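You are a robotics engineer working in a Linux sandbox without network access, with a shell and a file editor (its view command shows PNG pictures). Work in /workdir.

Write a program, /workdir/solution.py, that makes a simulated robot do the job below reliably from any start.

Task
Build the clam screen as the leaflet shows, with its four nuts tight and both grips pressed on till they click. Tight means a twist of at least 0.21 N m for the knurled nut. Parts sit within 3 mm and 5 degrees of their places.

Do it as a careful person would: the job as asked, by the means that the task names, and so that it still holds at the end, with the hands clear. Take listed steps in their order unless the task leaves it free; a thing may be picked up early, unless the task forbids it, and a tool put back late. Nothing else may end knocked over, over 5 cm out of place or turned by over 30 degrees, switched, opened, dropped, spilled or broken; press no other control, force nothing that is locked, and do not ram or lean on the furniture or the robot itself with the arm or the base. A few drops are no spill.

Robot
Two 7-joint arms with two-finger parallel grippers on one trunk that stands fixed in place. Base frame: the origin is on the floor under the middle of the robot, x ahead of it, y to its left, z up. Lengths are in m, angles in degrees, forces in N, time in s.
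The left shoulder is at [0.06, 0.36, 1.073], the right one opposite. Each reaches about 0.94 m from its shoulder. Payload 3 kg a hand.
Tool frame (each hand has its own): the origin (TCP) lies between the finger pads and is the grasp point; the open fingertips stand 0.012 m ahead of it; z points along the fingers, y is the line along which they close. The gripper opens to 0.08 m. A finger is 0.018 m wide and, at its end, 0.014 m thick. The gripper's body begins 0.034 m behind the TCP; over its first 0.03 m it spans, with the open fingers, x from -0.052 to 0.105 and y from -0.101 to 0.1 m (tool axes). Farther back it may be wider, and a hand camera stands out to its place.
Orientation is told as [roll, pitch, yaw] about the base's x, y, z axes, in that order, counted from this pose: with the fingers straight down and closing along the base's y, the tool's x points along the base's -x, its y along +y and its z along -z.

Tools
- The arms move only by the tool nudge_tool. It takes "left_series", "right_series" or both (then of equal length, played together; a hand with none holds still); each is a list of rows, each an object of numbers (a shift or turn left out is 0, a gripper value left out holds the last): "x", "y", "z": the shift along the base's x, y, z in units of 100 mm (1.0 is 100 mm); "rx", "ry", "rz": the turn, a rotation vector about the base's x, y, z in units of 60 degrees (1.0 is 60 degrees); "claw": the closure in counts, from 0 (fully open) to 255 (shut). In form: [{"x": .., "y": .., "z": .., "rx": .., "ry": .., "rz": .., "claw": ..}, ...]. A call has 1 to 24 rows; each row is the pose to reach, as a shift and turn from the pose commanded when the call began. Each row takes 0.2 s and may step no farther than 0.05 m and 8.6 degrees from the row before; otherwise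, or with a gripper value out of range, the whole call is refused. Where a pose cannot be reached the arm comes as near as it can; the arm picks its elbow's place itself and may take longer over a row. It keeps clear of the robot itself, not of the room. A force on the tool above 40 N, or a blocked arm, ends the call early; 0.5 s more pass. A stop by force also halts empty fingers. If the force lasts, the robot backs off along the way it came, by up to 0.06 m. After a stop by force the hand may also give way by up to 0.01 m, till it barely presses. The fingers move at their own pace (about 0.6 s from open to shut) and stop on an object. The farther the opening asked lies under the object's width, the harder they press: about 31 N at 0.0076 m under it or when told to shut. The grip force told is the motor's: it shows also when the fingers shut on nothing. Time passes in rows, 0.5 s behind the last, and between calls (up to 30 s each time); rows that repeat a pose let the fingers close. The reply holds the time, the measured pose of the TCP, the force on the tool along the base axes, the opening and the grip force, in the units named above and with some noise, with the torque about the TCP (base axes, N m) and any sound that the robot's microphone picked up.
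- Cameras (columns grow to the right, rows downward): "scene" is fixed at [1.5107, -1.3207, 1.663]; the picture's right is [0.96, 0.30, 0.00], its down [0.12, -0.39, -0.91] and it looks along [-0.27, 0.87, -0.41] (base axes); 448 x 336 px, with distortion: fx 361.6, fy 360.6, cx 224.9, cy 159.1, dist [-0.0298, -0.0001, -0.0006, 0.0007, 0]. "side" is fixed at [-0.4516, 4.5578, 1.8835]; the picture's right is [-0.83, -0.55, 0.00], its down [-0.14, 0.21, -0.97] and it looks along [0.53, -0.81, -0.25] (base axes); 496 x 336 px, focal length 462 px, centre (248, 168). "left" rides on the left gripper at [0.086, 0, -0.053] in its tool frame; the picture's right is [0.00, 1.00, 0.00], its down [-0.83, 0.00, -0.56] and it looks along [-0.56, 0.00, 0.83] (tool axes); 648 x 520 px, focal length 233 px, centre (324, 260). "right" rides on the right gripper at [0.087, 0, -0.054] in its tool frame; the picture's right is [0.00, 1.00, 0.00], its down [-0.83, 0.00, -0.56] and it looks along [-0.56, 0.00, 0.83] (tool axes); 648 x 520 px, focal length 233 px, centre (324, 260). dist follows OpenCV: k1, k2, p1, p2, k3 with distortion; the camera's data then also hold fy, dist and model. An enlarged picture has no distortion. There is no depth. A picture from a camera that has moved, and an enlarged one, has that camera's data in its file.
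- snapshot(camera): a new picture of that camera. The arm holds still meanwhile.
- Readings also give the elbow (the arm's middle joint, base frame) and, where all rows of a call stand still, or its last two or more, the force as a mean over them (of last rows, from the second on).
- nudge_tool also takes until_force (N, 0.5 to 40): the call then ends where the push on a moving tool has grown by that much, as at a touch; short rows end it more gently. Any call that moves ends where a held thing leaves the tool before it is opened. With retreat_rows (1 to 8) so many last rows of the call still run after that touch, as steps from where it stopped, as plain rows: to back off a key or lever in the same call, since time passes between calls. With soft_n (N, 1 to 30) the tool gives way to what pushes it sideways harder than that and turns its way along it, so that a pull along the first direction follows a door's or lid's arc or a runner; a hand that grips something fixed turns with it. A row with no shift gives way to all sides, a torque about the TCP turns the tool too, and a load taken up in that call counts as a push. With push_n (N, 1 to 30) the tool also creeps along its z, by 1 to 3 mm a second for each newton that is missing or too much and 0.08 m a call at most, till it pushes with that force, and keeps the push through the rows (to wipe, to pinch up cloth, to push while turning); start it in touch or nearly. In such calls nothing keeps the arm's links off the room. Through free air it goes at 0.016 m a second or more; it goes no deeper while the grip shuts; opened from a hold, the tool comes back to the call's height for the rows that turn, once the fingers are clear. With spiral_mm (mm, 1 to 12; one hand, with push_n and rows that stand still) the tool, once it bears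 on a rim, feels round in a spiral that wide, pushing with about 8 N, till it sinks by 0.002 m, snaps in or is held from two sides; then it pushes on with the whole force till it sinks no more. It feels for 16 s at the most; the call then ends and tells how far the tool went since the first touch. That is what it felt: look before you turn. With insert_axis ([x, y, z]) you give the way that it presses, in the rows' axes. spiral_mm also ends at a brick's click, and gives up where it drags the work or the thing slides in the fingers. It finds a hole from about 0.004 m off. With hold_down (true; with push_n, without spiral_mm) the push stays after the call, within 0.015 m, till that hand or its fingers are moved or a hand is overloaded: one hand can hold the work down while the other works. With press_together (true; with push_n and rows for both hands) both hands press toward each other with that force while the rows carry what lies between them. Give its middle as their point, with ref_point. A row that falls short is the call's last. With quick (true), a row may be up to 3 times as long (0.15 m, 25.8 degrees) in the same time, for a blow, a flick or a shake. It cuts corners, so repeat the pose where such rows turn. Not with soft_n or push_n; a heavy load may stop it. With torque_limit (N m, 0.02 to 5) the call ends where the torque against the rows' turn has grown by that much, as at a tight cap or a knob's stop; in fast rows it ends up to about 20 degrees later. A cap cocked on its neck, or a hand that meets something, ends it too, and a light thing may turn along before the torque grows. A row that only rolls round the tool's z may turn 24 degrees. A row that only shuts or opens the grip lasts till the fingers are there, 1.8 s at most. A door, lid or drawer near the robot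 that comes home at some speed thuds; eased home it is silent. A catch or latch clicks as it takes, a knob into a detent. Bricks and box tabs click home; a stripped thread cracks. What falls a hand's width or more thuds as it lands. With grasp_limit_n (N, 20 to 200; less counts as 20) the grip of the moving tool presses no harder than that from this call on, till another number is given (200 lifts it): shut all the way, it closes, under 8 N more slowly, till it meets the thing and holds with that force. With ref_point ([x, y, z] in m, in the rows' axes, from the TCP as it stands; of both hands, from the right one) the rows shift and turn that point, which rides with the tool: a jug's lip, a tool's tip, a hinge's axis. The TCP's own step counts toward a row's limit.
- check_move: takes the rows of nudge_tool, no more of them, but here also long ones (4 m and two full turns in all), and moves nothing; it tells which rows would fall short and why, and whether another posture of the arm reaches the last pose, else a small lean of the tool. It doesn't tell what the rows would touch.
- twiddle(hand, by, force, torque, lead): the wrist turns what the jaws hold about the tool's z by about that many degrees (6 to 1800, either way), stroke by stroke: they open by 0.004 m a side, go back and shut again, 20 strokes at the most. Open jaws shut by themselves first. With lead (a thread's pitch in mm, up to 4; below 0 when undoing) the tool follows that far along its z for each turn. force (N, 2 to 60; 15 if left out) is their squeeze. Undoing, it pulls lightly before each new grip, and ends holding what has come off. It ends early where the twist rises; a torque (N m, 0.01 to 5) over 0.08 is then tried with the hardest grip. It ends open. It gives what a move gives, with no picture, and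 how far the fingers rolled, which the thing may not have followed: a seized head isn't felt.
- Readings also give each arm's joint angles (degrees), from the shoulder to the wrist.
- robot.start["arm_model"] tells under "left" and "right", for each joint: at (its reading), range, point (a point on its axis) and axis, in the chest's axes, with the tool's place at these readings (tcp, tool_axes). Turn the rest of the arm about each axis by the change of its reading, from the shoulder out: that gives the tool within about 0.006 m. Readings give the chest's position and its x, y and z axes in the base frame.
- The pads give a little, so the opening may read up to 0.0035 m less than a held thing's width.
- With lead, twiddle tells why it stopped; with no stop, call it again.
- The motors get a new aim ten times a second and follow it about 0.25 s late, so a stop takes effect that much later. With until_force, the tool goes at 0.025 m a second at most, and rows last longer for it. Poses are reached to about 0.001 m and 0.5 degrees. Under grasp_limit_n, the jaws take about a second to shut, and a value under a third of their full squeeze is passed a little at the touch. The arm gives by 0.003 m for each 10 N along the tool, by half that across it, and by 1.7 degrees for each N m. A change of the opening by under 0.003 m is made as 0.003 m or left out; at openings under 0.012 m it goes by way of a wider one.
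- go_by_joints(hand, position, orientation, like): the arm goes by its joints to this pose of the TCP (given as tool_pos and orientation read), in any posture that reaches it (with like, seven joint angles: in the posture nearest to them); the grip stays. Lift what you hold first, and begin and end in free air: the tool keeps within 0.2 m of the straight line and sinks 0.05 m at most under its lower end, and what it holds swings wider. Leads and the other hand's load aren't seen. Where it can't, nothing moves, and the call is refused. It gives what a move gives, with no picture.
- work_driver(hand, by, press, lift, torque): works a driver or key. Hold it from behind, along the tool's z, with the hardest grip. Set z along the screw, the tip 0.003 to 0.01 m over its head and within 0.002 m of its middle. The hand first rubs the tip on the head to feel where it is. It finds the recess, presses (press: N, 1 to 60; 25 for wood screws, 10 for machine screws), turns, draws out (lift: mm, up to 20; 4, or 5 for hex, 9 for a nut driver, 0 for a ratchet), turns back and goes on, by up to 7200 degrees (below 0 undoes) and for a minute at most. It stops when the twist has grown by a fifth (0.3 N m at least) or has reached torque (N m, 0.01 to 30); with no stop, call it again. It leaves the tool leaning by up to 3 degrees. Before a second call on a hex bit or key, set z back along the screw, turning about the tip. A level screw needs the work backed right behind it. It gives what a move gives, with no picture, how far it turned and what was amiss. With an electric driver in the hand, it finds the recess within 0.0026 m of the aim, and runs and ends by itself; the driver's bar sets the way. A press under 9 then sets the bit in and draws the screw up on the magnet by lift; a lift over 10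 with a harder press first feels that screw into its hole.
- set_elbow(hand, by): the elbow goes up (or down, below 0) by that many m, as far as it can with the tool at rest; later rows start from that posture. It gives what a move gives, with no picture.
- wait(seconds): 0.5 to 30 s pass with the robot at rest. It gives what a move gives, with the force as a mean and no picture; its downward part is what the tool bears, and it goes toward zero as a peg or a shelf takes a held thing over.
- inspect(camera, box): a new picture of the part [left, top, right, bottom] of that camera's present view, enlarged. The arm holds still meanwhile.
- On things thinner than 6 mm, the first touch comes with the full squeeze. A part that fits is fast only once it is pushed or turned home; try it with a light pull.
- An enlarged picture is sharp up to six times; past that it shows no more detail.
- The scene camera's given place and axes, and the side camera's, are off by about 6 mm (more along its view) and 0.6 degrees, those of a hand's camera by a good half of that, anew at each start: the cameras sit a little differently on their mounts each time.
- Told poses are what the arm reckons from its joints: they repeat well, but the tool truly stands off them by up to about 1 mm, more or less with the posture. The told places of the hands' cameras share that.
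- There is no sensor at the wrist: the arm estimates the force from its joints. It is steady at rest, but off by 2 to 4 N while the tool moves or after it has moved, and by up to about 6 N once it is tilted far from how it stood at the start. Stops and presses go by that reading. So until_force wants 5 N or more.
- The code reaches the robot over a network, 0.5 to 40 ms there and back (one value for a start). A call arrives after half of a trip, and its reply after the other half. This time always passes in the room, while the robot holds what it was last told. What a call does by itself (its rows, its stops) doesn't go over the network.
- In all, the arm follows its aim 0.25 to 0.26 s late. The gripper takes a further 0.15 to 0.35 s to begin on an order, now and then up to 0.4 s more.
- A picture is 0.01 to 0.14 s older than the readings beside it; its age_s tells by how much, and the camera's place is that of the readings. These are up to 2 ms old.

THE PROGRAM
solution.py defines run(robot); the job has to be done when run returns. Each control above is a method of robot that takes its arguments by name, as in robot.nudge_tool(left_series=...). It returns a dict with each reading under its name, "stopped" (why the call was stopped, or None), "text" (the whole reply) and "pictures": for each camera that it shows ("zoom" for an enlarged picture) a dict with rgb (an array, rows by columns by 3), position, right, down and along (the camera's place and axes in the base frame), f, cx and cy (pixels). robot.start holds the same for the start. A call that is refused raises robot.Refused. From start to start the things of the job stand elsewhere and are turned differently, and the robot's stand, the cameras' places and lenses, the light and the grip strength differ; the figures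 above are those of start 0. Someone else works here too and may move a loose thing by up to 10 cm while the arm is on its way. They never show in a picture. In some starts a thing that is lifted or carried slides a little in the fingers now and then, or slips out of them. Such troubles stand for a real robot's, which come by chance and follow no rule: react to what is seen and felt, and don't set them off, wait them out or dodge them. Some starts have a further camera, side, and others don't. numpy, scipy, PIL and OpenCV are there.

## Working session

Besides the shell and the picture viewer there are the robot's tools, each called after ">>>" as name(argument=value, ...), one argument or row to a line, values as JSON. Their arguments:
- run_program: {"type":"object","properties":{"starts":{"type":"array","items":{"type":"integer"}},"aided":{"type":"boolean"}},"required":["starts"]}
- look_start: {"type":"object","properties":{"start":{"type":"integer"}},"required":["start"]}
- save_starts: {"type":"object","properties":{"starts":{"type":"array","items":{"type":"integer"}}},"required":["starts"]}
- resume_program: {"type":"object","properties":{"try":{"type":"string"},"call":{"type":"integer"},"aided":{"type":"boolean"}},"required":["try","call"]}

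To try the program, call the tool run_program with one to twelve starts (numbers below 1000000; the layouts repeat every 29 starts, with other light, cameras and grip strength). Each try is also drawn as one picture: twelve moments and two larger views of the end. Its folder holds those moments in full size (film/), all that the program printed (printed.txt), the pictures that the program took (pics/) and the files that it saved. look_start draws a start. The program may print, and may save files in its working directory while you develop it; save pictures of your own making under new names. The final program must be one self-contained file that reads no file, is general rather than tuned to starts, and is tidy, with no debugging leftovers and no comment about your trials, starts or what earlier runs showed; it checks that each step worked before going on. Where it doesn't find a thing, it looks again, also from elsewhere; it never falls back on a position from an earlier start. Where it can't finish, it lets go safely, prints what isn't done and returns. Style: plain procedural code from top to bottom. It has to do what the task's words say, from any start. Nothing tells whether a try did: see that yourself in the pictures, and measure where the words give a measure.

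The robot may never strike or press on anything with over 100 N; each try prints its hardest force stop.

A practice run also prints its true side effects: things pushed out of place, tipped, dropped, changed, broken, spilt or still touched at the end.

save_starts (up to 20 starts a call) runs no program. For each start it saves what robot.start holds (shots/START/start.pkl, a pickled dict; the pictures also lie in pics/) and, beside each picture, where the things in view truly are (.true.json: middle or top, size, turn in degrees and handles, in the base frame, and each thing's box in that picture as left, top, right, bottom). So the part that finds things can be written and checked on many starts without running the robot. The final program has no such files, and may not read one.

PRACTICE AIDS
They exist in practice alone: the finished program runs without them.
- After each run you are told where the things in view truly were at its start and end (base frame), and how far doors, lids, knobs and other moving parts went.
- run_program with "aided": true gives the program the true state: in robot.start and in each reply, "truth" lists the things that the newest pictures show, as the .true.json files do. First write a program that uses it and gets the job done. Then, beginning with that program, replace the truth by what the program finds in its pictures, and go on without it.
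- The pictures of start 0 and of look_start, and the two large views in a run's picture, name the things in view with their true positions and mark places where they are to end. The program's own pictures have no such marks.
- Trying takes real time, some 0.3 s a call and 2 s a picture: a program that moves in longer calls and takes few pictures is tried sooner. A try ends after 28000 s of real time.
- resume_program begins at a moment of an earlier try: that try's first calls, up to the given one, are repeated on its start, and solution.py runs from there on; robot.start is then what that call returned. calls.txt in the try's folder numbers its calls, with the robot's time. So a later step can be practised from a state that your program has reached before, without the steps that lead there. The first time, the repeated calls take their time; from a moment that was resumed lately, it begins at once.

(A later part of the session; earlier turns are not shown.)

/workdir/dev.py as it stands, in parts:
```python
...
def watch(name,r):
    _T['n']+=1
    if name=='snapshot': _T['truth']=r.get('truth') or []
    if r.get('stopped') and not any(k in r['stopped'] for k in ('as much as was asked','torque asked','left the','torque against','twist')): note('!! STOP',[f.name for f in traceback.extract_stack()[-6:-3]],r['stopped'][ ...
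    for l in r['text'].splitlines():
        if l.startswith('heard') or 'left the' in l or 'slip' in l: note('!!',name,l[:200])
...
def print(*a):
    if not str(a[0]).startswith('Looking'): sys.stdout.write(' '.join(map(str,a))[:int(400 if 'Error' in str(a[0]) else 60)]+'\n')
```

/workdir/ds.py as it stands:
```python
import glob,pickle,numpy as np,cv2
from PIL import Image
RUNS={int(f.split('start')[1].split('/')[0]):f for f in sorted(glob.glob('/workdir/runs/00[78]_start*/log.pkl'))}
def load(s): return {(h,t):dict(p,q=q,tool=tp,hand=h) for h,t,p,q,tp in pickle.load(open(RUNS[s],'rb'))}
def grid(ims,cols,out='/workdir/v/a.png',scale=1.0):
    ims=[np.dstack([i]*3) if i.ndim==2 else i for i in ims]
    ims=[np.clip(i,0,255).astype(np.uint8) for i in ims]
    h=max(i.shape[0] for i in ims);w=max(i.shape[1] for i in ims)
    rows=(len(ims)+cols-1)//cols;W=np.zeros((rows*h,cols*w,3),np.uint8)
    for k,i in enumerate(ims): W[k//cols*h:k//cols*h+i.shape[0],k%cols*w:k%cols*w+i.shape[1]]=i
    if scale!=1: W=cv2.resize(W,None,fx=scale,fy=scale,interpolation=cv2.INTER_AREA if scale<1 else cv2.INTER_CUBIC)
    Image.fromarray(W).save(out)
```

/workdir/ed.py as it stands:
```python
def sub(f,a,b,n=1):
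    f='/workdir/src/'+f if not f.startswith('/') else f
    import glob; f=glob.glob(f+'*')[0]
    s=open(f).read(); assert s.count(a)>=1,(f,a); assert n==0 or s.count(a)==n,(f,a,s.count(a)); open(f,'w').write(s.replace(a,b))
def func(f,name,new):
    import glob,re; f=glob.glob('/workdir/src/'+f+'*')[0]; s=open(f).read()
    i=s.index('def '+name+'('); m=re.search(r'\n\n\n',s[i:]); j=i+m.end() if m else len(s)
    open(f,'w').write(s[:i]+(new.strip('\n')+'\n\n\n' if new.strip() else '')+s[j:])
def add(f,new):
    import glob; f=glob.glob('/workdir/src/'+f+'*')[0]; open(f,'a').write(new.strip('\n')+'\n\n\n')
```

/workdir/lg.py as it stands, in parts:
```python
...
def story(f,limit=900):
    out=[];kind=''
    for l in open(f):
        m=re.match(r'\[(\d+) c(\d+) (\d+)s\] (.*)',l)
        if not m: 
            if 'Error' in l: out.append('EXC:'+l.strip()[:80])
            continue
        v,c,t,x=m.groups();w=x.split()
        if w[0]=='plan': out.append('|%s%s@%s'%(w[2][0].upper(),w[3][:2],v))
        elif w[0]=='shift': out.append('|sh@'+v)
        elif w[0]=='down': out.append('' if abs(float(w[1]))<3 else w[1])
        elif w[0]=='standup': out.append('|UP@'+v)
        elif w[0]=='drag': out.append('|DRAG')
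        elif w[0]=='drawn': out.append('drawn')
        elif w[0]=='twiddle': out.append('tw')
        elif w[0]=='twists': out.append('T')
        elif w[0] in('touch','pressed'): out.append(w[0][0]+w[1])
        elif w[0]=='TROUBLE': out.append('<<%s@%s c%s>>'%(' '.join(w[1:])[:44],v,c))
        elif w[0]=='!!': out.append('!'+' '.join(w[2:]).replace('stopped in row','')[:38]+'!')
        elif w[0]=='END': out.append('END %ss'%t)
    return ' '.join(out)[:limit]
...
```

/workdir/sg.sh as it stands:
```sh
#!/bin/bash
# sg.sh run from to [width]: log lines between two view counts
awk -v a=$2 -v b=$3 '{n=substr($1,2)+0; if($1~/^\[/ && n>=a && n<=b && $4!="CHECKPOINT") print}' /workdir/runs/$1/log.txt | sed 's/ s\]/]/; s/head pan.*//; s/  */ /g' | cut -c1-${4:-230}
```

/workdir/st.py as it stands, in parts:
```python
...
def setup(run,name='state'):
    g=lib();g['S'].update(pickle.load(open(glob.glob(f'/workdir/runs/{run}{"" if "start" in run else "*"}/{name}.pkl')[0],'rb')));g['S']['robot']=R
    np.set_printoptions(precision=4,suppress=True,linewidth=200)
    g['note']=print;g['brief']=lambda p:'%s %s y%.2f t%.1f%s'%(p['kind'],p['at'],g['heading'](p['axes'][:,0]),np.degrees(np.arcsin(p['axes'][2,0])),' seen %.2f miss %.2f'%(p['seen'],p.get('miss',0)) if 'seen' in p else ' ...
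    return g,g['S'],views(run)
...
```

>>> run_program(
  starts=[648,650,652,654,657,639,643,645,649,651,653,655],
  aided=true,
)

```text
start 648: the program ran to its end; ended at 1834 s after 720 calls; force stops 0; side effects: none; picture: runs/038_start648/film.png
truly, at the start (base frame, m): screen frame middle [0.787, -0.007, 0.749], turned -90.0 degrees; notched strip middle [0.798, 0.244, 0.74], turned 0.0 degrees; clamp strip middle [0.799, 0.298, 0.736], turned 0.0 degrees; notched strip middle [0.799, 0.352, 0.74], turned 0.0 degrees; clamp strip middle [0.749, 0.414, 0.734], turned 175.0 degrees; screen bar middle [0.655, -0.398, 0.738], turned 18.0 degrees; screen bar middle [0.696, -0.385, 0.738], turned 18.0 degrees; screen bar middle [0.737, -0.372, 0.738], turned 18.0 degrees; screen bar middle [0.778, -0.359, 0.738], turned 18.0 degrees; screen bar middle [0.819, -0.345, 0.738], turned 18.0 degrees; screen bar middle [0.86, -0.332, 0.738], turned 18.0 degrees; screen bar middle [0.902, -0.319, 0.738], turned -162.0 degrees; hand grip middle [0.731, 0.174, 0.732], turned 176.0 degrees; hand grip middle [0.617, -0.01, 0.732], turned -91.0 degrees; knurled nut middle [0.655, 0.16, 0.729], turned 23.0 degrees; knurled nut middle [0.555, -0.063, 0.729], turned 133.0 degrees
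truly, at the end (base frame, m): screen frame middle [0.648, -0.021, 0.749], turned -90.0 degrees; notched strip middle [0.563, -0.02, 0.748], turned -90.0 degrees; clamp strip middle [0.733, -0.021, 0.76], turned -90.0 degrees; notched strip middle [0.734, -0.02, 0.748], turned -90.0 degrees; clamp strip middle [0.563, -0.021, 0.76], turned -90.0 degrees; screen bar middle [0.648, -0.053, 0.752], turned -90.0 degrees; screen bar middle [0.649, -0.119, 0.752], turned -90.0 degrees; screen bar middle [0.649, -0.086, 0.752], turned -90.0 degrees; screen bar middle [0.648, -0.02, 0.752], turned 90.0 degrees; screen bar middle [0.649, 0.013, 0.752], turned 90.0 degrees; screen bar middle [0.649, 0.046, 0.752], turned -90.0 degrees; screen bar middle [0.649, 0.079, 0.752], turned -90.0 degrees; hand grip middle [0.647, -0.159, 0.77], turned -129.0 degrees; hand grip middle [0.648, 0.117, 0.77], turned -87.0 degrees; knurled nut middle [0.563, 0.115, 0.774], turned -135.0 degrees; knurled nut middle [0.732, -0.156, 0.774], turned -80.0 degrees
The screen is built.

start 650: the program ran to its end; ended at 1734 s after 658 calls; force stops 0; side effects: none; picture: runs/038_start650/film.png
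truly, at the start (base frame, m): screen frame middle [0.775, -0.081, 0.749], turned -86.0 degrees; notched strip middle [0.739, 0.133, 0.74], turned -7.0 degrees; clamp strip middle [0.745, 0.186, 0.736], turned -7.0 degrees; notched strip middle [0.752, 0.24, 0.74], turned -7.0 degrees; clamp strip middle [0.706, 0.373, 0.727], turned 143.0 degrees; screen bar middle [0.599, -0.429, 0.738], turned 3.0 degrees; screen bar middle [0.642, -0.427, 0.738], turned 3.0 degrees; screen bar middle [0.685, -0.425, 0.738], turned 3.0 degrees; screen bar middle [0.728, -0.422, 0.738], turned 3.0 degrees; screen bar middle [0.771, -0.42, 0.738], turned 3.0 degrees; screen bar middle [0.814, -0.418, 0.738], turned 3.0 degrees; screen bar middle [0.858, -0.416, 0.738], turned -177.0 degrees; hand grip middle [0.552, 0.074, 0.732], turned -72.0 degrees; hand grip middle [0.564, -0.016, 0.732], turned -155.0 degrees; knurled nut middle [0.63, -0.242, 0.729], turned 133.0 degrees; knurled nut middle [0.622, 0.064, 0.729], turned 67.0 degrees
truly, at the end (base frame, m): screen frame middle [0.631, -0.06, 0.749], turned -88.0 degrees; notched strip middle [0.546, -0.063, 0.748], turned 92.0 degrees; clamp strip middle [0.546, -0.062, 0.76], turned -88.0 degrees; notched strip middle [0.716, -0.057, 0.748], turned -88.0 degrees; clamp strip middle [0.716, -0.057, 0.76], turned 92.0 degrees; screen bar middle [0.634, -0.126, 0.752], turned -88.0 degrees; screen bar middle [0.634, -0.159, 0.752], turned -88.0 degrees; screen bar middle [0.633, -0.093, 0.752], turned 92.0 degrees; screen bar middle [0.632, -0.06, 0.752], turned -88.0 degrees; screen bar middle [0.631, -0.027, 0.752], turned 92.0 degrees; screen bar middle [0.629, 0.006, 0.752], turned 92.0 degrees; screen bar middle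 [0.628, 0.039, 0.752], turned -88.0 degrees; hand grip middle [0.635, -0.198, 0.77], turned 72.0 degrees; hand grip middle [0.626, 0.078, 0.77], turned -99.0 degrees; knurled nut middle [0.711, 0.078, 0.774], turned 74.0 degrees; knurled nut middle [0.55, -0.198, 0.774], turned 7.0 degrees
The screen is built.

start 652: the program ran to its end; ended at 1715 s after 654 calls; force stops 0; side effects: none; picture: runs/038_start652/film.png
truly, at the start (base frame, m): screen frame middle [0.775, -0.024, 0.749], turned -90.0 degrees; notched strip middle [0.744, 0.163, 0.74], turned -1.0 degrees; clamp strip middle [0.744, 0.217, 0.736], turned -1.0 degrees; notched strip middle [0.745, 0.271, 0.74], turned -1.0 degrees; clamp strip middle [0.717, 0.41, 0.724], turned -167.0 degrees; screen bar middle [0.659, -0.383, 0.738], turned 2.0 degrees; screen bar middle [0.702, -0.382, 0.738], turned 2.0 degrees; screen bar middle [0.745, -0.38, 0.738], turned 2.0 degrees; screen bar middle [0.788, -0.378, 0.738], turned 2.0 degrees; screen bar middle [0.831, -0.376, 0.738], turned 2.0 degrees; screen bar middle [0.874, -0.374, 0.738], turned 2.0 degrees; screen bar middle [0.918, -0.372, 0.738], turned -178.0 degrees; hand grip middle [0.624, -0.039, 0.732], turned -70.0 degrees; hand grip middle [0.579, -0.29, 0.732], turned 30.0 degrees; knurled nut middle [0.58, 0.029, 0.729], turned 22.0 degrees; knurled nut middle [0.561, 0.11, 0.729], turned 127.0 degrees
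truly, at the end (base frame, m): screen frame middle [0.639, -0.03, 0.749], turned -90.0 degrees; notched strip middle [0.553, -0.031, 0.748], turned 90.0 degrees; clamp strip middle [0.553, -0.031, 0.76], turned -90.0 degrees; notched strip middle [0.723, -0.03, 0.748], turned -90.0 degrees; clamp strip middle [0.723, -0.03, 0.76], turned 90.0 degrees; screen bar middle [0.639, -0.096, 0.752], turned 90.0 degrees; screen bar middle [0.64, -0.129, 0.752], turned -90.0 degrees; screen bar middle [0.639, -0.063, 0.752], turned 91.0 degrees; screen bar middle [0.639, -0.03, 0.752], turned -90.0 degrees; screen bar middle [0.638, 0.003, 0.752], turned -90.0 degrees; screen bar middle [0.638, 0.036, 0.752], turned 90.0 degrees; screen bar middle [0.637, 0.069, 0.752], turned -90.0 degrees; hand grip middle [0.637, 0.108, 0.77], turned 102.0 degrees; hand grip middle [0.64, -0.168, 0.77], turned -90.0 degrees; knurled nut middle [0.552, 0.104, 0.774], turned -177.0 degrees; knurled nut middle [0.722, 0.105, 0.774], turned -52.0 degrees
The screen is built.

start 654: the program ran to its end; ended at 1873 s after 681 calls; force stops 0; side effects: none; picture: runs/038_start654/film.png
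truly, at the start (base frame, m): screen frame middle [0.79, 0.006, 0.749], turned -94.0 degrees; notched strip middle [0.7, 0.214, 0.74], turned -1.0 degrees; clamp strip middle [0.692, 0.495, 0.724], turned -170.0 degrees; notched strip middle [0.68, 0.295, 0.74], turned -14.0 degrees; clamp strip middle [0.703, 0.376, 0.736], turned -1.0 degrees; screen bar middle [0.618, -0.277, 0.738], turned -6.0 degrees; screen bar middle [0.661, -0.281, 0.738], turned -6.0 degrees; screen bar middle [0.704, -0.286, 0.738], turned -6.0 degrees; screen bar middle [0.747, -0.29, 0.738], turned -6.0 degrees; screen bar middle [0.789, -0.295, 0.738], turned -6.0 degrees; screen bar middle [0.832, -0.299, 0.738], turned -6.0 degrees; screen bar middle [0.876, -0.304, 0.738], turned 174.0 degrees; hand grip middle [0.545, -0.135, 0.732], turned 78.0 degrees; hand grip middle [0.614, -0.126, 0.732], turned -19.0 degrees; knurled nut middle [0.621, 0.125, 0.729], turned -178.0 degrees; knurled nut middle [0.635, -0.052, 0.729], turned -179.0 degrees
truly, at the end (base frame, m): screen frame middle [0.655, 0.02, 0.749], turned -95.0 degrees; notched strip middle [0.569, 0.028, 0.748], turned -95.0 degrees; clamp strip middle [0.569, 0.027, 0.76], turned 85.0 degrees; notched strip middle [0.739, 0.013, 0.748], turned -95.0 degrees; clamp strip middle [0.739, 0.013, 0.76], turned -95.0 degrees; screen bar middle [0.649, -0.046, 0.752], turned 85.0 degrees; screen bar middle [0.646, -0.078, 0.752], turned -95.0 degrees; screen bar middle [0.652, -0.013, 0.752], turned -95.0 degrees; screen bar middle [0.653, 0.021, 0.752], turned -95.0 degrees; screen bar middle [0.658, 0.053, 0.752], turned -95.0 degrees; screen bar middle [0.66, 0.086, 0.752], turned -95.0 degrees; screen bar middle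 [0.663, 0.119, 0.752], turned 85.0 degrees; hand grip middle [0.643, -0.117, 0.77], turned -83.0 degrees; hand grip middle [0.666, 0.158, 0.77], turned 75.0 degrees; knurled nut middle [0.751, 0.148, 0.774], turned 147.0 degrees; knurled nut middle [0.581, 0.162, 0.774], turned 149.0 degrees
The screen is built.

start 657: the program ran to its end; ended at 1743 s after 665 calls; force stops 0; side effects: none; picture: runs/038_start657/film.png
truly, at the start (base frame, m): screen frame middle [0.784, -0.124, 0.749], turned -94.0 degrees; notched strip middle [0.73, 0.129, 0.74], turned 0.0 degrees; clamp strip middle [0.73, 0.183, 0.736], turned 0.0 degrees; notched strip middle [0.73, 0.237, 0.74], turned 0.0 degrees; clamp strip middle [0.738, 0.334, 0.732], turned 168.0 degrees; screen bar middle [0.59, -0.405, 0.738], turned 1.0 degrees; screen bar middle [0.633, -0.404, 0.738], turned 1.0 degrees; screen bar middle [0.676, -0.403, 0.738], turned 1.0 degrees; screen bar middle [0.719, -0.402, 0.738], turned 1.0 degrees; screen bar middle [0.762, -0.401, 0.738], turned 1.0 degrees; screen bar middle [0.805, -0.4, 0.738], turned 1.0 degrees; screen bar middle [0.849, -0.399, 0.738], turned -179.0 degrees; hand grip middle [0.833, 0.073, 0.732], turned -3.0 degrees; hand grip middle [0.625, -0.117, 0.732], turned -87.0 degrees; knurled nut middle [0.617, 0.074, 0.729], turned -150.0 degrees; knurled nut middle [0.639, 0.005, 0.729], turned -149.0 degrees
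truly, at the end (base frame, m): screen frame middle [0.631, -0.059, 0.749], turned -89.0 degrees; notched strip middle [0.546, -0.059, 0.748], turned -89.0 degrees; clamp strip middle [0.547, -0.059, 0.76], turned -89.0 degrees; notched strip middle [0.717, -0.058, 0.748], turned -89.0 degrees; clamp strip middle [0.717, -0.059, 0.76], turned 91.0 degrees; screen bar middle [0.633, -0.125, 0.752], turned -90.0 degrees; screen bar middle [0.632, -0.157, 0.752], turned -90.0 degrees; screen bar middle [0.632, -0.091, 0.752], turned -90.0 degrees; screen bar middle [0.632, -0.059, 0.752], turned -90.0 degrees; screen bar middle [0.632, -0.025, 0.752], turned -90.0 degrees; screen bar middle [0.631, 0.007, 0.752], turned -90.0 degrees; screen bar middle [0.631, 0.04, 0.752], turned -90.0 degrees; hand grip middle [0.633, -0.197, 0.77], turned 93.0 degrees; hand grip middle [0.63, 0.079, 0.77], turned -75.0 degrees; knurled nut middle [0.715, 0.077, 0.774], turned -159.0 degrees; knurled nut middle [0.718, -0.193, 0.774], turned 109.0 degrees
The screen is built.

start 639: the program ran to its end; ended at 1766 s after 683 calls; force stops 0; side effects: none; picture: runs/038_start639/film.png
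truly, at the start (base frame, m): screen frame middle [0.854, -0.04, 0.749], turned -83.0 degrees; notched strip middle [0.806, 0.174, 0.74], turned -1.0 degrees; clamp strip middle [0.807, 0.228, 0.736], turned -1.0 degrees; notched strip middle [0.808, 0.282, 0.74], turned -1.0 degrees; clamp strip middle [0.835, 0.38, 0.732], turned -20.0 degrees; screen bar middle [0.632, -0.388, 0.738], turned 3.0 degrees; screen bar middle [0.675, -0.385, 0.738], turned 3.0 degrees; screen bar middle [0.718, -0.383, 0.738], turned 3.0 degrees; screen bar middle [0.761, -0.38, 0.738], turned 3.0 degrees; screen bar middle [0.804, -0.378, 0.738], turned 3.0 degrees; screen bar middle [0.846, -0.375, 0.738], turned 3.0 degrees; screen bar middle [0.891, -0.373, 0.738], turned -177.0 degrees; hand grip middle [0.607, 0.135, 0.732], turned -70.0 degrees; hand grip middle [0.686, -0.182, 0.732], turned 87.0 degrees; knurled nut middle [0.696, -0.053, 0.729], turned -97.0 degrees; knurled nut middle [0.623, -0.204, 0.729], turned -129.0 degrees
truly, at the end (base frame, m): screen frame middle [0.677, -0.009, 0.749], turned -91.0 degrees; notched strip middle [0.592, -0.008, 0.748], turned -91.0 degrees; clamp strip middle [0.593, -0.007, 0.76], turned 89.0 degrees; notched strip middle [0.763, -0.01, 0.748], turned -91.0 degrees; clamp strip middle [0.763, -0.01, 0.76], turned -91.0 degrees; screen bar middle [0.676, -0.074, 0.752], turned -91.0 degrees; screen bar middle [0.677, -0.107, 0.752], turned -91.0 degrees; screen bar middle [0.677, -0.042, 0.752], turned -91.0 degrees; screen bar middle [0.677, -0.009, 0.752], turned -91.0 degrees; screen bar middle [0.677, 0.024, 0.752], turned -91.0 degrees; screen bar middle [0.678, 0.057, 0.752], turned 89.0 degrees; screen bar middle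 [0.679, 0.09, 0.752], turned -91.0 degrees; hand grip middle [0.68, 0.129, 0.77], turned 88.0 degrees; hand grip middle [0.675, -0.147, 0.77], turned -79.0 degrees; knurled nut middle [0.76, -0.145, 0.774], turned -137.0 degrees; knurled nut middle [0.59, -0.143, 0.774], turned 124.0 degrees
The screen is built.

start 643: the program ran to its end; ended at 1912 s after 698 calls; force stops 0; side effects: none; picture: runs/038_start643/film.png
truly, at the start (base frame, m): screen frame middle [0.805, -0.002, 0.749], turned 90.0 degrees; notched strip middle [0.796, 0.207, 0.737], turned 10.0 degrees; clamp strip middle [0.738, 0.286, 0.736], turned -1.0 degrees; notched strip middle [0.739, 0.34, 0.74], turned -1.0 degrees; clamp strip middle [0.739, 0.454, 0.731], turned 158.0 degrees; screen bar middle [0.643, -0.365, 0.738], turned 5.0 degrees; screen bar middle [0.686, -0.361, 0.738], turned 5.0 degrees; screen bar middle [0.729, -0.358, 0.738], turned 5.0 degrees; screen bar middle [0.772, -0.354, 0.738], turned 5.0 degrees; screen bar middle [0.815, -0.35, 0.738], turned 5.0 degrees; screen bar middle [0.858, -0.346, 0.738], turned 5.0 degrees; screen bar middle [0.902, -0.343, 0.738], turned -175.0 degrees; hand grip middle [0.548, 0.201, 0.732], turned -117.0 degrees; hand grip middle [0.585, 0.064, 0.732], turned 29.0 degrees; knurled nut middle [0.613, 0.125, 0.729], turned 77.0 degrees; knurled nut middle [0.636, -0.026, 0.729], turned -98.0 degrees
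truly, at the end (base frame, m): screen frame middle [0.652, -0.011, 0.749], turned 89.0 degrees; notched strip middle [0.567, -0.009, 0.748], turned 89.0 degrees; clamp strip middle [0.737, -0.011, 0.76], turned -91.0 degrees; notched strip middle [0.737, -0.011, 0.748], turned -91.0 degrees; clamp strip middle [0.567, -0.01, 0.76], turned 89.0 degrees; screen bar middle [0.652, -0.043, 0.752], turned -91.0 degrees; screen bar middle [0.652, -0.109, 0.752], turned -91.0 degrees; screen bar middle [0.652, -0.076, 0.752], turned -91.0 degrees; screen bar middle [0.652, -0.01, 0.752], turned -91.0 degrees; screen bar middle [0.652, 0.022, 0.752], turned -91.0 degrees; screen bar middle [0.653, 0.056, 0.752], turned 89.0 degrees; screen bar middle [0.654, 0.089, 0.752], turned -91.0 degrees; hand grip middle [0.653, 0.127, 0.77], turned 88.0 degrees; hand grip middle [0.65, -0.149, 0.77], turned -80.0 degrees; knurled nut middle [0.565, -0.145, 0.774], turned 129.0 degrees; knurled nut middle [0.738, 0.123, 0.774], turned -85.0 degrees
The screen is built.

start 645: the program ran to its end; ended at 1697 s after 852 calls; force stops 0; side effects: none; picture: runs/038_start645/film.png
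truly, at the start (base frame, m): screen frame middle [0.794, -0.082, 0.749], turned -89.0 degrees; notched strip middle [0.784, 0.09, 0.731], turned -178.0 degrees; clamp strip middle [0.766, 0.181, 0.736], turned 1.0 degrees; notched strip middle [0.765, 0.235, 0.74], turned 1.0 degrees; clamp strip middle [0.727, 0.368, 0.727], turned -37.0 degrees; screen bar middle [0.612, -0.426, 0.738], turned 13.0 degrees; screen bar middle [0.654, -0.416, 0.738], turned 13.0 degrees; screen bar middle [0.696, -0.406, 0.738], turned 13.0 degrees; screen bar middle [0.738, -0.396, 0.738], turned 13.0 degrees; screen bar middle [0.78, -0.386, 0.738], turned 13.0 degrees; screen bar middle [0.822, -0.376, 0.738], turned 13.0 degrees; screen bar middle [0.865, -0.366, 0.738], turned -167.0 degrees; hand grip middle [0.585, 0.037, 0.732], turned -10.0 degrees; hand grip middle [0.573, -0.148, 0.732], turned -17.0 degrees; knurled nut middle [0.577, -0.051, 0.729], turned -70.0 degrees; knurled nut middle [0.597, -0.265, 0.729], turned -54.0 degrees
truly, at the end (base frame, m): screen frame middle [0.624, -0.09, 0.749], turned -89.0 degrees; notched strip middle [0.708, -0.088, 0.748], turned -89.0 degrees; clamp strip middle [0.538, -0.091, 0.76], turned -89.0 degrees; notched strip middle [0.538, -0.091, 0.748], turned -89.0 degrees; clamp strip middle [0.708, -0.089, 0.76], turned -89.0 degrees; screen bar middle [0.623, -0.122, 0.752], turned -89.0 degrees; screen bar middle [0.624, -0.188, 0.752], turned -89.0 degrees; screen bar middle [0.624, -0.155, 0.752], turned -89.0 degrees; screen bar middle [0.622, -0.089, 0.752], turned -89.0 degrees; screen bar middle [0.623, -0.057, 0.752], turned 91.0 degrees; screen bar middle [0.623, -0.023, 0.752], turned 91.0 degrees; screen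 bar middle [0.621, 0.009, 0.752], turned -89.0 degrees; hand grip middle [0.778, 0.425, 0.732], turned -75.0 degrees; hand grip middle [0.669, -0.587, 0.732], turned -107.0 degrees; knurled nut middle [0.561, 0.041, 0.754], turned -81.0 degrees; knurled nut middle [0.747, -0.542, 0.729], turned 65.0 degrees
Not in place or not fast: nut, nut, grip, grip.

start 649: the program ran to its end; ended at 1848 s after 686 calls; force stops 0; side effects: none; picture: runs/038_start649/film.png
truly, at the start (base frame, m): screen frame middle [0.8, -0.116, 0.749], turned -88.0 degrees; notched strip middle [0.739, 0.088, 0.74], turned -3.0 degrees; clamp strip middle [0.742, 0.142, 0.736], turned -3.0 degrees; notched strip middle [0.745, 0.196, 0.74], turned -3.0 degrees; clamp strip middle [0.769, 0.321, 0.731], turned -33.0 degrees; screen bar middle [0.605, -0.472, 0.738], turned -1.0 degrees; screen bar middle [0.648, -0.472, 0.738], turned -1.0 degrees; screen bar middle [0.691, -0.473, 0.738], turned -1.0 degrees; screen bar middle [0.734, -0.473, 0.738], turned -1.0 degrees; screen bar middle [0.777, -0.473, 0.738], turned -1.0 degrees; screen bar middle [0.82, -0.474, 0.738], turned -1.0 degrees; screen bar middle [0.864, -0.474, 0.738], turned 179.0 degrees; hand grip middle [0.557, 0.012, 0.732], turned -45.0 degrees; hand grip middle [0.676, -0.311, 0.732], turned 2.0 degrees; knurled nut middle [0.614, -0.196, 0.729], turned 118.0 degrees; knurled nut middle [0.607, -0.12, 0.729], turned -53.0 degrees
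truly, at the end (base frame, m): screen frame middle [0.619, -0.091, 0.749], turned -90.0 degrees; notched strip middle [0.534, -0.091, 0.748], turned 90.0 degrees; clamp strip middle [0.534, -0.092, 0.76], turned 90.0 degrees; notched strip middle [0.705, -0.091, 0.748], turned -90.0 degrees; clamp strip middle [0.704, -0.09, 0.76], turned -90.0 degrees; screen bar middle [0.62, -0.157, 0.752], turned 90.0 degrees; screen bar middle [0.62, -0.189, 0.752], turned -90.0 degrees; screen bar middle [0.62, -0.123, 0.752], turned -90.0 degrees; screen bar middle [0.62, -0.09, 0.752], turned 90.0 degrees; screen bar middle [0.62, -0.057, 0.752], turned -90.0 degrees; screen bar middle [0.619, -0.025, 0.752], turned -90.0 degrees; screen bar middle [0.619, 0.008, 0.752], turned -90.0 degrees; hand grip middle [0.619, 0.047, 0.77], turned 125.0 degrees; hand grip middle [0.619, -0.229, 0.77], turned -94.0 degrees; knurled nut middle [0.704, -0.225, 0.774], turned 104.0 degrees; knurled nut middle [0.704, 0.045, 0.774], turned 73.0 degrees
The screen is built.

start 651: the program ran to its end; ended at 1712 s after 660 calls; force stops 0; side effects: none; picture: runs/038_start651/film.png
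truly, at the start (base frame, m): screen frame middle [0.785, 0.006, 0.749], turned -86.0 degrees; notched strip middle [0.779, 0.227, 0.74], turned -5.0 degrees; clamp strip middle [0.784, 0.281, 0.736], turned -5.0 degrees; notched strip middle [0.788, 0.335, 0.74], turned -5.0 degrees; clamp strip middle [0.774, 0.422, 0.731], turned 168.0 degrees; screen bar middle [0.592, -0.3, 0.738], turned -15.0 degrees; screen bar middle [0.633, -0.311, 0.738], turned -15.0 degrees; screen bar middle [0.675, -0.322, 0.738], turned -15.0 degrees; screen bar middle [0.716, -0.334, 0.738], turned -15.0 degrees; screen bar middle [0.758, -0.345, 0.738], turned -15.0 degrees; screen bar middle [0.799, -0.356, 0.738], turned -15.0 degrees; screen bar middle [0.842, -0.368, 0.738], turned 165.0 degrees; hand grip middle [0.569, -0.016, 0.732], turned -174.0 degrees; hand grip middle [0.633, -0.147, 0.732], turned -121.0 degrees; knurled nut middle [0.643, -0.002, 0.729], turned 130.0 degrees; knurled nut middle [0.569, -0.071, 0.729], turned 52.0 degrees
truly, at the end (base frame, m): screen frame middle [0.662, 0.01, 0.749], turned -86.0 degrees; notched strip middle [0.578, 0.004, 0.748], turned 94.0 degrees; clamp strip middle [0.748, 0.017, 0.76], turned -86.0 degrees; notched strip middle [0.748, 0.016, 0.748], turned -86.0 degrees; clamp strip middle [0.578, 0.005, 0.76], turned 94.0 degrees; screen bar middle [0.669, -0.055, 0.752], turned -86.0 degrees; screen bar middle [0.671, -0.088, 0.752], turned -86.0 degrees; screen bar middle [0.665, -0.023, 0.752], turned 94.0 degrees; screen bar middle [0.663, 0.01, 0.752], turned 94.0 degrees; screen bar middle [0.66, 0.043, 0.752], turned -86.0 degrees; screen bar middle [0.658, 0.076, 0.752], turned -86.0 degrees; screen bar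 middle [0.656, 0.109, 0.752], turned -86.0 degrees; hand grip middle [0.653, 0.148, 0.77], turned 83.0 degrees; hand grip middle [0.672, -0.127, 0.77], turned -79.0 degrees; knurled nut middle [0.568, 0.139, 0.774], turned 5.0 degrees; knurled nut middle [0.587, -0.13, 0.774], turned 27.0 degrees
The screen is built.

start 653: the program ran to its end; ended at 1737 s after 666 calls; force stops 0; side effects: none; picture: runs/038_start653/film.png
truly, at the start (base frame, m): screen frame middle [0.784, 0.042, 0.749], turned -90.0 degrees; notched strip middle [0.766, 0.28, 0.74], turned -5.0 degrees; clamp strip middle [0.771, 0.334, 0.736], turned -5.0 degrees; notched strip middle [0.775, 0.388, 0.74], turned -5.0 degrees; clamp strip middle [0.851, 0.487, 0.727], turned 10.0 degrees; screen bar middle [0.639, -0.246, 0.738], turned -21.0 degrees; screen bar middle [0.679, -0.261, 0.738], turned -21.0 degrees; screen bar middle [0.719, -0.277, 0.738], turned -21.0 degrees; screen bar middle [0.759, -0.293, 0.738], turned -21.0 degrees; screen bar middle [0.799, -0.308, 0.738], turned -21.0 degrees; screen bar middle [0.839, -0.324, 0.738], turned -21.0 degrees; screen bar middle [0.881, -0.34, 0.738], turned 159.0 degrees; hand grip middle [0.584, 0.139, 0.732], turned 94.0 degrees; hand grip middle [0.555, -0.11, 0.732], turned 120.0 degrees; knurled nut middle [0.526, 0.189, 0.729], turned 79.0 degrees; knurled nut middle [0.601, -0.012, 0.729], turned 79.0 degrees
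truly, at the end (base frame, m): screen frame middle [0.66, 0.03, 0.749], turned -90.0 degrees; notched strip middle [0.746, 0.031, 0.748], turned -90.0 degrees; clamp strip middle [0.745, 0.03, 0.76], turned -89.0 degrees; notched strip middle [0.575, 0.029, 0.748], turned -89.0 degrees; clamp strip middle [0.575, 0.028, 0.76], turned 91.0 degrees; screen bar middle [0.66, -0.003, 0.752], turned -89.0 degrees; screen bar middle [0.661, -0.069, 0.752], turned -89.0 degrees; screen bar middle [0.66, -0.036, 0.752], turned -89.0 degrees; screen bar middle [0.66, 0.03, 0.752], turned -89.0 degrees; screen bar middle [0.659, 0.063, 0.752], turned -89.0 degrees; screen bar middle [0.658, 0.096, 0.752], turned -89.0 degrees; screen bar middle [0.659, 0.129, 0.752], turned -89.0 degrees; hand grip middle [0.659, 0.168, 0.77], turned 79.0 degrees; hand grip middle [0.661, -0.108, 0.77], turned 55.0 degrees; knurled nut middle [0.744, 0.165, 0.774], turned -83.0 degrees; knurled nut middle [0.576, -0.106, 0.774], turned -60.0 degrees
The screen is built.

start 655: the program ran to its end; ended at 1658 s after 635 calls; force stops 0; side effects: none; picture: runs/038_start655/film.png
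truly, at the start (base frame, m): screen frame middle [0.792, -0.122, 0.749], turned -69.0 degrees; notched strip middle [0.764, 0.136, 0.74], turned 0.0 degrees; clamp strip middle [0.764, 0.19, 0.736], turned 0.0 degrees; notched strip middle [0.764, 0.244, 0.74], turned 0.0 degrees; clamp strip middle [0.762, 0.339, 0.731], turned -14.0 degrees; screen bar middle [0.608, -0.45, 0.738], turned 7.0 degrees; screen bar middle [0.65, -0.444, 0.738], turned 7.0 degrees; screen bar middle [0.693, -0.439, 0.738], turned 7.0 degrees; screen bar middle [0.736, -0.433, 0.738], turned 7.0 degrees; screen bar middle [0.778, -0.428, 0.738], turned 7.0 degrees; screen bar middle [0.821, -0.422, 0.738], turned 7.0 degrees; screen bar middle [0.865, -0.417, 0.738], turned -173.0 degrees; hand grip middle [0.751, 0.081, 0.732], turned 174.0 degrees; hand grip middle [0.526, -0.344, 0.732], turned -14.0 degrees; knurled nut middle [0.588, 0.01, 0.729], turned -44.0 degrees; knurled nut middle [0.604, -0.202, 0.729], turned 38.0 degrees
truly, at the end (base frame, m): screen frame middle [0.629, -0.061, 0.749], turned -90.0 degrees; notched strip middle [0.544, -0.062, 0.748], turned 90.0 degrees; clamp strip middle [0.544, -0.061, 0.76], turned -90.0 degrees; notched strip middle [0.715, -0.062, 0.748], turned -90.0 degrees; clamp strip middle [0.715, -0.061, 0.76], turned -90.0 degrees; screen bar middle [0.63, -0.095, 0.752], turned -90.0 degrees; screen bar middle [0.63, -0.16, 0.752], turned -90.0 degrees; screen bar middle [0.63, -0.128, 0.752], turned -90.0 degrees; screen bar middle [0.63, -0.062, 0.752], turned -90.0 degrees; screen bar middle [0.63, -0.029, 0.752], turned -90.0 degrees; screen bar middle [0.629, 0.004, 0.752], turned 90.0 degrees; screen bar middle [0.63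, 0.037, 0.752], turned -90.0 degrees; hand grip middle [0.629, 0.077, 0.77], turned 91.0 degrees; hand grip middle [0.63, -0.199, 0.77], turned -90.0 degrees; knurled nut middle [0.544, 0.074, 0.774], turned -173.0 degrees; knurled nut middle [0.545, -0.196, 0.774], turned 61.0 degrees
The screen is built.
```

```bash
cd /workdir; python3 lg.py 038 2500 | sed 's/|[LR]ba@[0-9]* *//g; s/|sh@[0-9]* //g; s/!heard: snap!/S/g; s/|[LR]nu@[0-9]* [3-7]\.[0-9] tw tw tw T /N/g; s/|[LR]gr@[0-9]* [0-9.]* t-*[0-9.]* S p-*[0-9.]* /G/g; s/|[LR][br][le]@[0-9]*  /s/g' | cut -c1-900; ./sg.sh 038_start645 105 150 200 | grep -E 'take|TROUBLE|!!|shift|stock |lie' | head -50
```

```text
639 |DRAG ssss|Lnu@90 13.1 5.0 tw tw tw !['put_in', 'screw_down', 'tighten']  4! !['put_in', 'screw_down', 'tighten']  4! !['put_in', 'screw_down', 'tighten']  4! T |Rnu@97 <<the fingers do not hold the nut check_hold <@99 c430>> |Rnu@103 5.8 tw tw tw !['put_in', 'screw_down', 'tighten']  3! !['put_in', 'screw_down', 'tighten']  3! !['put_in', 'screw_down', 'tighten']  3! T |Lnu@108 6.8 tw tw tw !['put_in', 'screw_down', 'tighten']  2! !['put_in', 'screw_down', 'tighten']  2! !['put_in', 'screw_down', 'tighten']  5! T |Rnu@113 5.7 tw tw tw !['put_in', 'screw_down', 'tighten']  5! !['put_in', 'screw_down', 'tighten']  3! !['put_in', 'screw_down', 'tighten']  2! T GGEND 1766s
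643 ! 6 (right hand): the held thing left t! <<stopped in row 6 (right hand): the held thin@22 c61>> |DRAG ssss|Lnu@97 5.7 tw tw tw !['put_in', 'screw_down', 'tighten']  3! !['put_in', 'screw_down', 'tighten']  3! !['put_in', 'screw_down', 'tighten']  3! T |Rnu@102 6.7 tw tw tw !['put_in', 'screw_down', 'tighten']  3! !['put_in', 'screw_down', 'tighten']  4! !['put_in', 'screw_down', 'tighten']  3! T |Rnu@107 6.0 tw tw tw !['put_in', 'screw_down', 'tighten']  2! !['put_in', 'screw_down', 'tighten']  2! !['put_in', 'screw_down', 'tighten']  2! T |Lnu@112 ! 9 (left hand): the held thing left th! <<stopped in row 9 (left hand): the held thing@114 c557>> |Lnu@118 6.1 tw tw tw tw !['put_in', 'screw_down', 'tighten']  3! !['put_in', 'screw_down', 'tighten']  4! !['put_in', 'screw_down', 'tighten']  2! T GGEND 1912s
645 |DRAG |UP@33 sss|Lre@90 21.5  |Lnu@98 5.8 tw tw tw !['put_in', 'screw_down', 'tighten']  2! !['put_in', 'screw_down', 'tighten']  2! !['put_in', 'screw_down', 'tighten']  2! T |Rnu@103 5.6 tw tw tw !['put_in', 'screw_down', 'tighten']  2! !['put_in', 'screw_down', 'tighten']  3! !['put_in', 'screw_down', 'tighten']  2! T |Lnu@108 ! 9 (left hand): the held thing left th! <<stopped in row 9 (left hand): the held thing@110 c518>> <<the work does not advance build@141 c585>> <<the work does not advance build@172 c652>> <<the work does not advance build@203 c717>> <<the work does not advance build@234 c783>> <<the work does not advance build@265 c850>> END 1697s
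648 |DRAG sss|Lre@82 ! 5 (left hand): the held thing left th! <<stopped in row 5 (left hand): the held thing@85 c324>> s|Lnu@98 6.5 tw tw tw !['put_in', 'screw_down', 'tighten']  2! !['put_in', 'screw_down', 'tighten']  2! !['put_in', 'screw_down', 'tighten']  2! T |Rnu@103 6.5 tw tw tw !['put_in', 'screw_down', 'tighten']  2! !['put_in', 'screw_down', 'tighten']  3! !['put_in', 'screw_down', 'tighten']  3! T |Lnu@108 <<the fingers do not hold the nut check_hold <@110 c493>> |Lnu@117 6.3 tw tw tw !['put_in', 'screw_down', 'tighten']  2! !['put_in', 'screw_down', 'tighten']  2! !['put_in', 'screw_down', 'tighten']  4! T |Rnu@122 5.7 tw tw tw !['put_in', 'screw_down', 'tighten']  2! !['put_in', 'screw_down', 'tighten']  2! !['put_in', 'screw_down', 'tighten']  2! T GGEND 1834s
649 <<the fingers do not hold the nut check_hold <@25 c84>> |DRAG ssss|Lnu@94 6.0 tw tw tw tw !['put_in', 'screw_down', 'tighten']  2! !['put_in', 'screw_down', 'tighten']  2! !['put_in', 'screw_down', 'tighten']  2! T |Rnu@99 6.1 tw tw tw !['put_in', 'screw_down', 'tighten']  2! !['put_in', 'screw_down', 'tighten']  2! !['put_in', 'screw_down', 'tighten']  2! T |Lnu@104 6.2 tw tw tw !['put_in', 'screw_down', 'tighten']  3! !['put_in', 'screw_down', 'tighten']  3! !['put_in', 'screw_down', 'tighten']  3! T |Rnu@111 6.1 tw tw tw !['put_in', 'screw_down', 'tighten']  2! !['put_in', 'screw_down', 'tighten']  2! !['put_in', 'screw_down', 'tighten']  2! T GGEND 1848s
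650 |DRAG ssss|Lnu@90 6.1 tw tw tw !['put_in', 'screw_down', 'tighten']  5! !['put_in', 'screw_down', 'tighten']  2! !['put_in', 'screw_down', 'tighten']  2! T |Rnu@95 6.3 tw tw tw !['put_in', 'screw_down', 'tighten']  3! !['put_in', 'screw_down', 'tighten']  3! !['put_in', 'screw_down', 'tighten']  3! T |Rnu@100 5.8 tw tw tw !['put_in', 'screw_down', 'tighten']  2! !['put_in', 'screw_down', 'tighten']  2! !['put_in', 'screw_down', 'tighten']  2! T |Lnu@105 6.2 tw tw tw !['put_in', 'screw_down', 'tighten']  2! !['put_in', 'screw_down', 'tighten']  3! !['put_in', 'screw_down', 'tighten']  2! T GGEND 1734s
651 |DRAG ssss|Lnu@93 5.3 tw tw tw !['put_in', 'screw_down', 'tighten']  3! !['put_in', 'screw_down', 'tighten']  4! !['put_in', 'screw_down', 'tighten']  3! T |Rnu@98 6.2 tw tw tw !['put_in', 'screw_down', 'tighten']  3! !['put_in', 'screw_down', 'tighten']  3! !['put_in', 'screw_down', 'tighten']  3! T |Lnu@103 5.8 tw tw tw !['put_in', 'screw_down', 'tighten']  2! !['put_in', 'screw_down', 'tighten']  2! !['put_in', 'screw_down', 'tighten']  2! T |Rnu@108 6.5 tw tw tw !['put_in', 'screw_down', 'tighten']  2! !['put_in', 'screw_down', 'tighten']  2! T GGEND 1712s
652 |DRAG ssdrawn  ss|Lnu@91 6.5 tw tw tw !['put_in', 'screw_down', 'tighten']  2! !['put_in', 'screw_down', 'tighten']  2! !['put_in', 'screw_down', 'tighten']  2! T |Rnu@96 6.0 tw tw tw !['put_in', 'screw_down', 'tighten']  2! !['put_in', 'screw_down', 'tighten']  2! !['put_in', 'screw_down', 'tighten']  2! T |Lnu@101 6.1 tw tw tw !['put_in', 'screw_down', 'tighten']  2! !['put_in', 'screw_down', 'tighten']  2! !['put_in', 'screw_down', 'tighten']  2! T |Rnu@108 5.7 tw tw tw !['put_in', 'screw_down', 'tighten']  3! !['put_in', 'screw_down', 'tighten']  4! !['put_in', 'screw_down', 'tighten']  2! T GGEND 1715s
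653 |DRAG ssss|Lnu@91 5.5 tw tw tw !['put_in', 'screw_down', 'tighten']  3! !['put_in', 'screw_down', 'tighten']  3! !['put_in', 'screw_down', 'tighten']  3! T |Rnu@96 6.0 tw tw tw !['put_in', 'screw_down', 'tighten']  2! !['put_in', 'screw_down', 'tighten']  2! !['put_in', 'screw_down', 'tighten']  2! T |Lnu@101 5.7 tw tw tw !['put_in', 'screw_down', 'tighten']  2! !['put_in', 'screw_down', 'tighten']  2! !['put_in', 'screw_down', 'tighten']  2! T |Rnu@106 6.0 tw tw tw !['put_in', 'screw_down', 'tighten']  2! !['put_in', 'screw_down', 'tighten']  2! !['put_in', 'screw_down', 'tighten']  2! T G|Rgr@117 <<the fingers do not hold the grip check_hold @119 c618>> GEND 1738s
654 <<the fingers do not hold the nut check_hold <@20 c48>> |DRAG ssss|Lnu@97 6.0 tw tw tw tw !['put_in', 'screw_down', 'tighten']  3! !['put_in', 'screw_down', 'tighten']  2! !['put_in', 'screw_down', 'tighten']  4! T |Rnu@102 6.6 tw tw tw !['put_in', 'screw_down', 'tighten']  2! !['put_in', 'screw_down', 'tighten']  5! !['put_in', 'screw_down', 'tighten']  2! T |Rnu@107 5.6 tw tw tw !['put_in', 'screw_down', 'tighten']  2! !['put_in', 'screw_down', 'tighten']  3! !['put_in', 'screw_down', 'tighten']  3! T |Lnu@112 6.0 tw tw tw !['put_in', 'screw_down', 'tighten']  2! !['put_in', 'screw_down', 'tighten']  2! !['put_in', 'screw_down', 'tighten']  5! T GGEND 1873s
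655 |DRAG ssss|Lnu@88 6.2 tw tw tw !['put_in', 'screw_down', 'tighten']  2! !['put_in', 'screw_down', 'tighten']  2! !['put_in', 'screw_down', 'tighten']  2! T |Rnu@93 6.1 tw tw tw !['put_in', 'screw_down', 'tighten']  2! !['put_in', 'screw_down', 'tighten']  2! !['put_in', 'screw_down', 'tighten']  2! T |Lnu@98 5.7 tw tw tw !['put_in', 'screw_down', 'tighten']  5! !['put_in', 'screw_down', 'tighten']  2! !['put_in', 'screw_down', 'tighten']  2! T |Rnu@103 6.5 tw tw !['put_in', 'screw_down', 'tighten']  2! !['put_in', 'screw_down', 'tighten']  2! !['put_in', 'screw_down', 'tighten']  2! T GGEND 1658s
657 |DRAG ssss|Lnu@92 5.1 tw tw tw !['put_in', 'screw_down', 'tighten']  2! !['put_in', 'screw_down', 'tighten']  2! !['put_in', 'screw_down', 'tighten']  3! T |Rnu@97 5.5 tw tw tw !['put_in', 'screw_down', 'tighten']  2! !['put_in', 'screw_down', 'tighten']  2! !['put_in', 'screw_down', 'tighten']  2! T |Lnu@102 5.7 tw tw tw !['put_in', 'screw_down', 'tighten']  2! !['put_in', 'screw_down', 'tighten']  2! !['put_in', 'screw_down', 'tighten']  2! T |Rnu@107 5.6 tw tw !['put_in', 'screw_down', 'tighten']  2! !['put_in', 'screw_down', 'tighten']  2! !['put_in', 'screw_down', 'tighten']  2! T GGEND 1743s
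[105 c455 947s] lie {'nut': '1.000', 'leaning': '0.933', 'on edge': '0.928', 'upturned': '0.882'}
[105 c455 947s] take right nut [ 0.586 -0.552 0.729] y-20.05 t0.0 -> nut [ 0.5858 -0.5512 0.729 ] y-20.05 t0.0 seen 1.00 miss 0.25 X hold [0. 0. 0.0055] 0.042 1.711
[107 c497 1168s] !! STOP ['put_in', 'screw_down', 'tighten'] stopped in row 2 (right hand): the torque grew by the amount asked; the commanded pose is now the measured one
[107 c501 1173s] !! STOP ['put_in', 'screw_down', 'tighten'] stopped in row 3 (right hand): the torque grew by the amount asked; the commanded pose is now the measured one
[107 c505 1178s] !! STOP ['put_in', 'screw_down', 'tighten'] stopped in row 2 (right hand): the torque grew by the amount asked; the commanded pose is now the measured one
[110 c513 1188s] lie {'nut': '1.000', 'leaning': '0.958', 'on edge': '0.951', 'upturned': '0.954'}
[110 c513 1188s] take left nut [0.576 0.128 0.729] y20.79 t0.0 -> nut [0.5778 0.1292 0.729 ] y20.79 t-0.0 seen 0.98 miss 0.47 E-1,-1,0 t0 hold [0. 0. 0.0055] 0.042 1.723
[110 c518 1198s] !! nudge_tool stopped in row 9 (left hand): the held thing left the tool; the commanded pose is now the measured one
[110 c518 1198s] TROUBLE stopped in row 9 (left hand): the held thing left the tool; the commanded pose is now the measured one travel < hover < put_in < fill < build
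[114 c529 1219s] lie {'nut': '0.974', 'leaning': '0.947', 'on edge': '0.933', 'upturned': '1.000'}
[114 c529 1219s] lie {'nut': '0.297', 'leaning': '0.843', 'on edge': '1.000', 'upturned': '0.740'}
[114 c529 1219s] stock frame [ 0.6218 -0.0899 0.7294] y90.81 t-0.3 seen 0.80 miss 1.36 up on gr gr ['E1,4,0 y65 t0', 'E2,0,1 y-89 t90', 'E1,1,0 y89 t88', 'E0,0,-0 y-80 t88']
[114 c529 1219s] shift right 2.538 upturned [ 0.686 -0.524 0.7351] y-59.68 t78.0 on edge
[117 c536 1238s] lie {'nut': '1.000', 'leaning': '0.945', 'on edge': '0.808', 'upturned': '0.939'}
[117 c536 1238s] take right upturned [ 0.7462 -0.5461 0.729 ] y-0.00 t-0.0 seen 0.85 miss 0.00 -> nut [ 0.746 -0.5416 0.729 ] y-0.00 t0.0 seen 1.00 miss 0.17 E1,-0,-0 t0 hold [-0.0061 0. 0.0055] 0.042
[120 c543 1250s] lie {'nut': '0.747', 'leaning': '0.861', 'on edge': '1.000', 'upturned': '0.875'}
[123 c549 1257s] lie {'nut': '0.738', 'leaning': '0.862', 'on edge': '1.000', 'upturned': '0.866'}
[126 c555 1263s] lie {'nut': '0.752', 'leaning': '0.857', 'on edge': '1.000', 'upturned': '0.874'}
[129 c561 1270s] lie {'nut': '0.731', 'leaning': '0.855', 'on edge': '1.000', 'upturned': '0.857'}
[132 c567 1277s] lie {'nut': '0.731', 'leaning': '0.852', 'on edge': '1.000', 'upturned': '0.860'}
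[135 c573 1284s] lie {'nut': '0.737', 'leaning': '0.856', 'on edge': '1.000', 'upturned': '0.867'}
[138 c579 1290s] lie {'nut': '0.723', 'leaning': '0.858', 'on edge': '1.000', 'upturned': '0.861'}
[141 c585 1297s] lie {'nut': '0.740', 'leaning': '0.849', 'on edge': '1.000', 'upturned': '0.859'}
[141 c585 1297s] TROUBLE the work does not advance build
[145 c596 1319s] lie {'nut': '0.965', 'leaning': '0.923', 'on edge': '0.913', 'upturned': '1.000'}
[145 c596 1319s] lie {'nut': '0.220', 'leaning': '0.782', 'on edge': '1.000', 'upturned': '0.706'}
[145 c596 1319s] stock frame [ 0.6217 -0.0899 0.7299] y90.95 t-0.0 seen 0.72 miss 1.64 up on gr gr ['E-1,3,0 y65 t0', 'E2,1,1 y-89 t90', 'E1,1,0 y89 t88', 'E-0,-0,-0 y-81 t88']
[145 c596 1319s] shift right 2.546 upturned [ 0.684 -0.526 0.7351] y-59.90 t78.0 on edge
[148 c603 1338s] lie {'nut': '1.000', 'leaning': '0.929', 'on edge': '0.794', 'upturned': '0.926'}
[148 c603 1338s] take right upturned [ 0.7476 -0.5452 0.729 ] y0.00 t0.0 seen 0.83 miss 0.00 -> nut [ 0.7458 -0.542 0.729 ] y0.00 t-0.0 seen 1.00 miss 0.24 E1,-0,0 t0 hold [-0.0061 0. 0.0055] 0.042 2.
```

```bash
cd /workdir && python3 - <<'P'
from ed import *
sub('/workdir/dev.py',"'torque against'","'torque grew'")
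P
sed -i "s/        elif w\[0\]=='!!': out/        elif w[0]=='!!' and 'torque grew' in x: pass\n        elif w[0]=='!!': out/" lg.py
cat > ls.sh <<'P'
#!/bin/bash
python3 lg.py $1 2500 | sed 's/|[LR]ba@[0-9]* *//g; s/|sh@[0-9]* //g; s/!heard: snap!/S/g; s/|[LR]nu@[0-9]* [3-7]\.[0-9] tw tw tw T /N/g; s/|[LR]gr@[0-9]* [0-9.]* t-*[0-9.]* S p-*[0-9.]* /G/g; s/|[LR][br][le]@[0-9]*  /s/g; s/! [0-9]* ([a-z]* hand): the held thing left t[a-z]*! <<stopped in row [0-9]* ([a-z]* hand): the held[a-z ]*/<<DROP/g' | cut -c1-${2:-700}
P
chmod +x ls.sh; cat > t51.py <<'P'
from st import *
g,S,V=setup('038_start645')
print([(t['centre'],t['yaw'],t['tilt']) for t in V[119]['truth'] if t['name']=='knurled nut'])
print([g['brief'](p) for p in S['loose']])
cv2.imwrite('v/a.png',np.hstack([V[117]['rgb'],V[119]['rgb']])[:,:,::-1])
P
python3 t51.py
```

```text
[([0.561, 0.041, 0.754], -81.0, 90), ([0.747, -0.542, 0.729], 65.0, 0)]
['nut [ 0.746  -0.5419  0.729 ] y-0.00 t0.0 seen 1.00 miss 0.27', 'on edge [0.5602 0.0402 0.7535] y8.00 t-0.0 seen 0.72 miss 0.00', 'grip [ 0.6675 -0.5887  0.732 ] y-16.49 t0.1 seen 1.00 miss 0.22', 'grip [0.7788 0.4256 0.732 ] y5.17 t-0.0 seen 0.82 miss 1.19']
```

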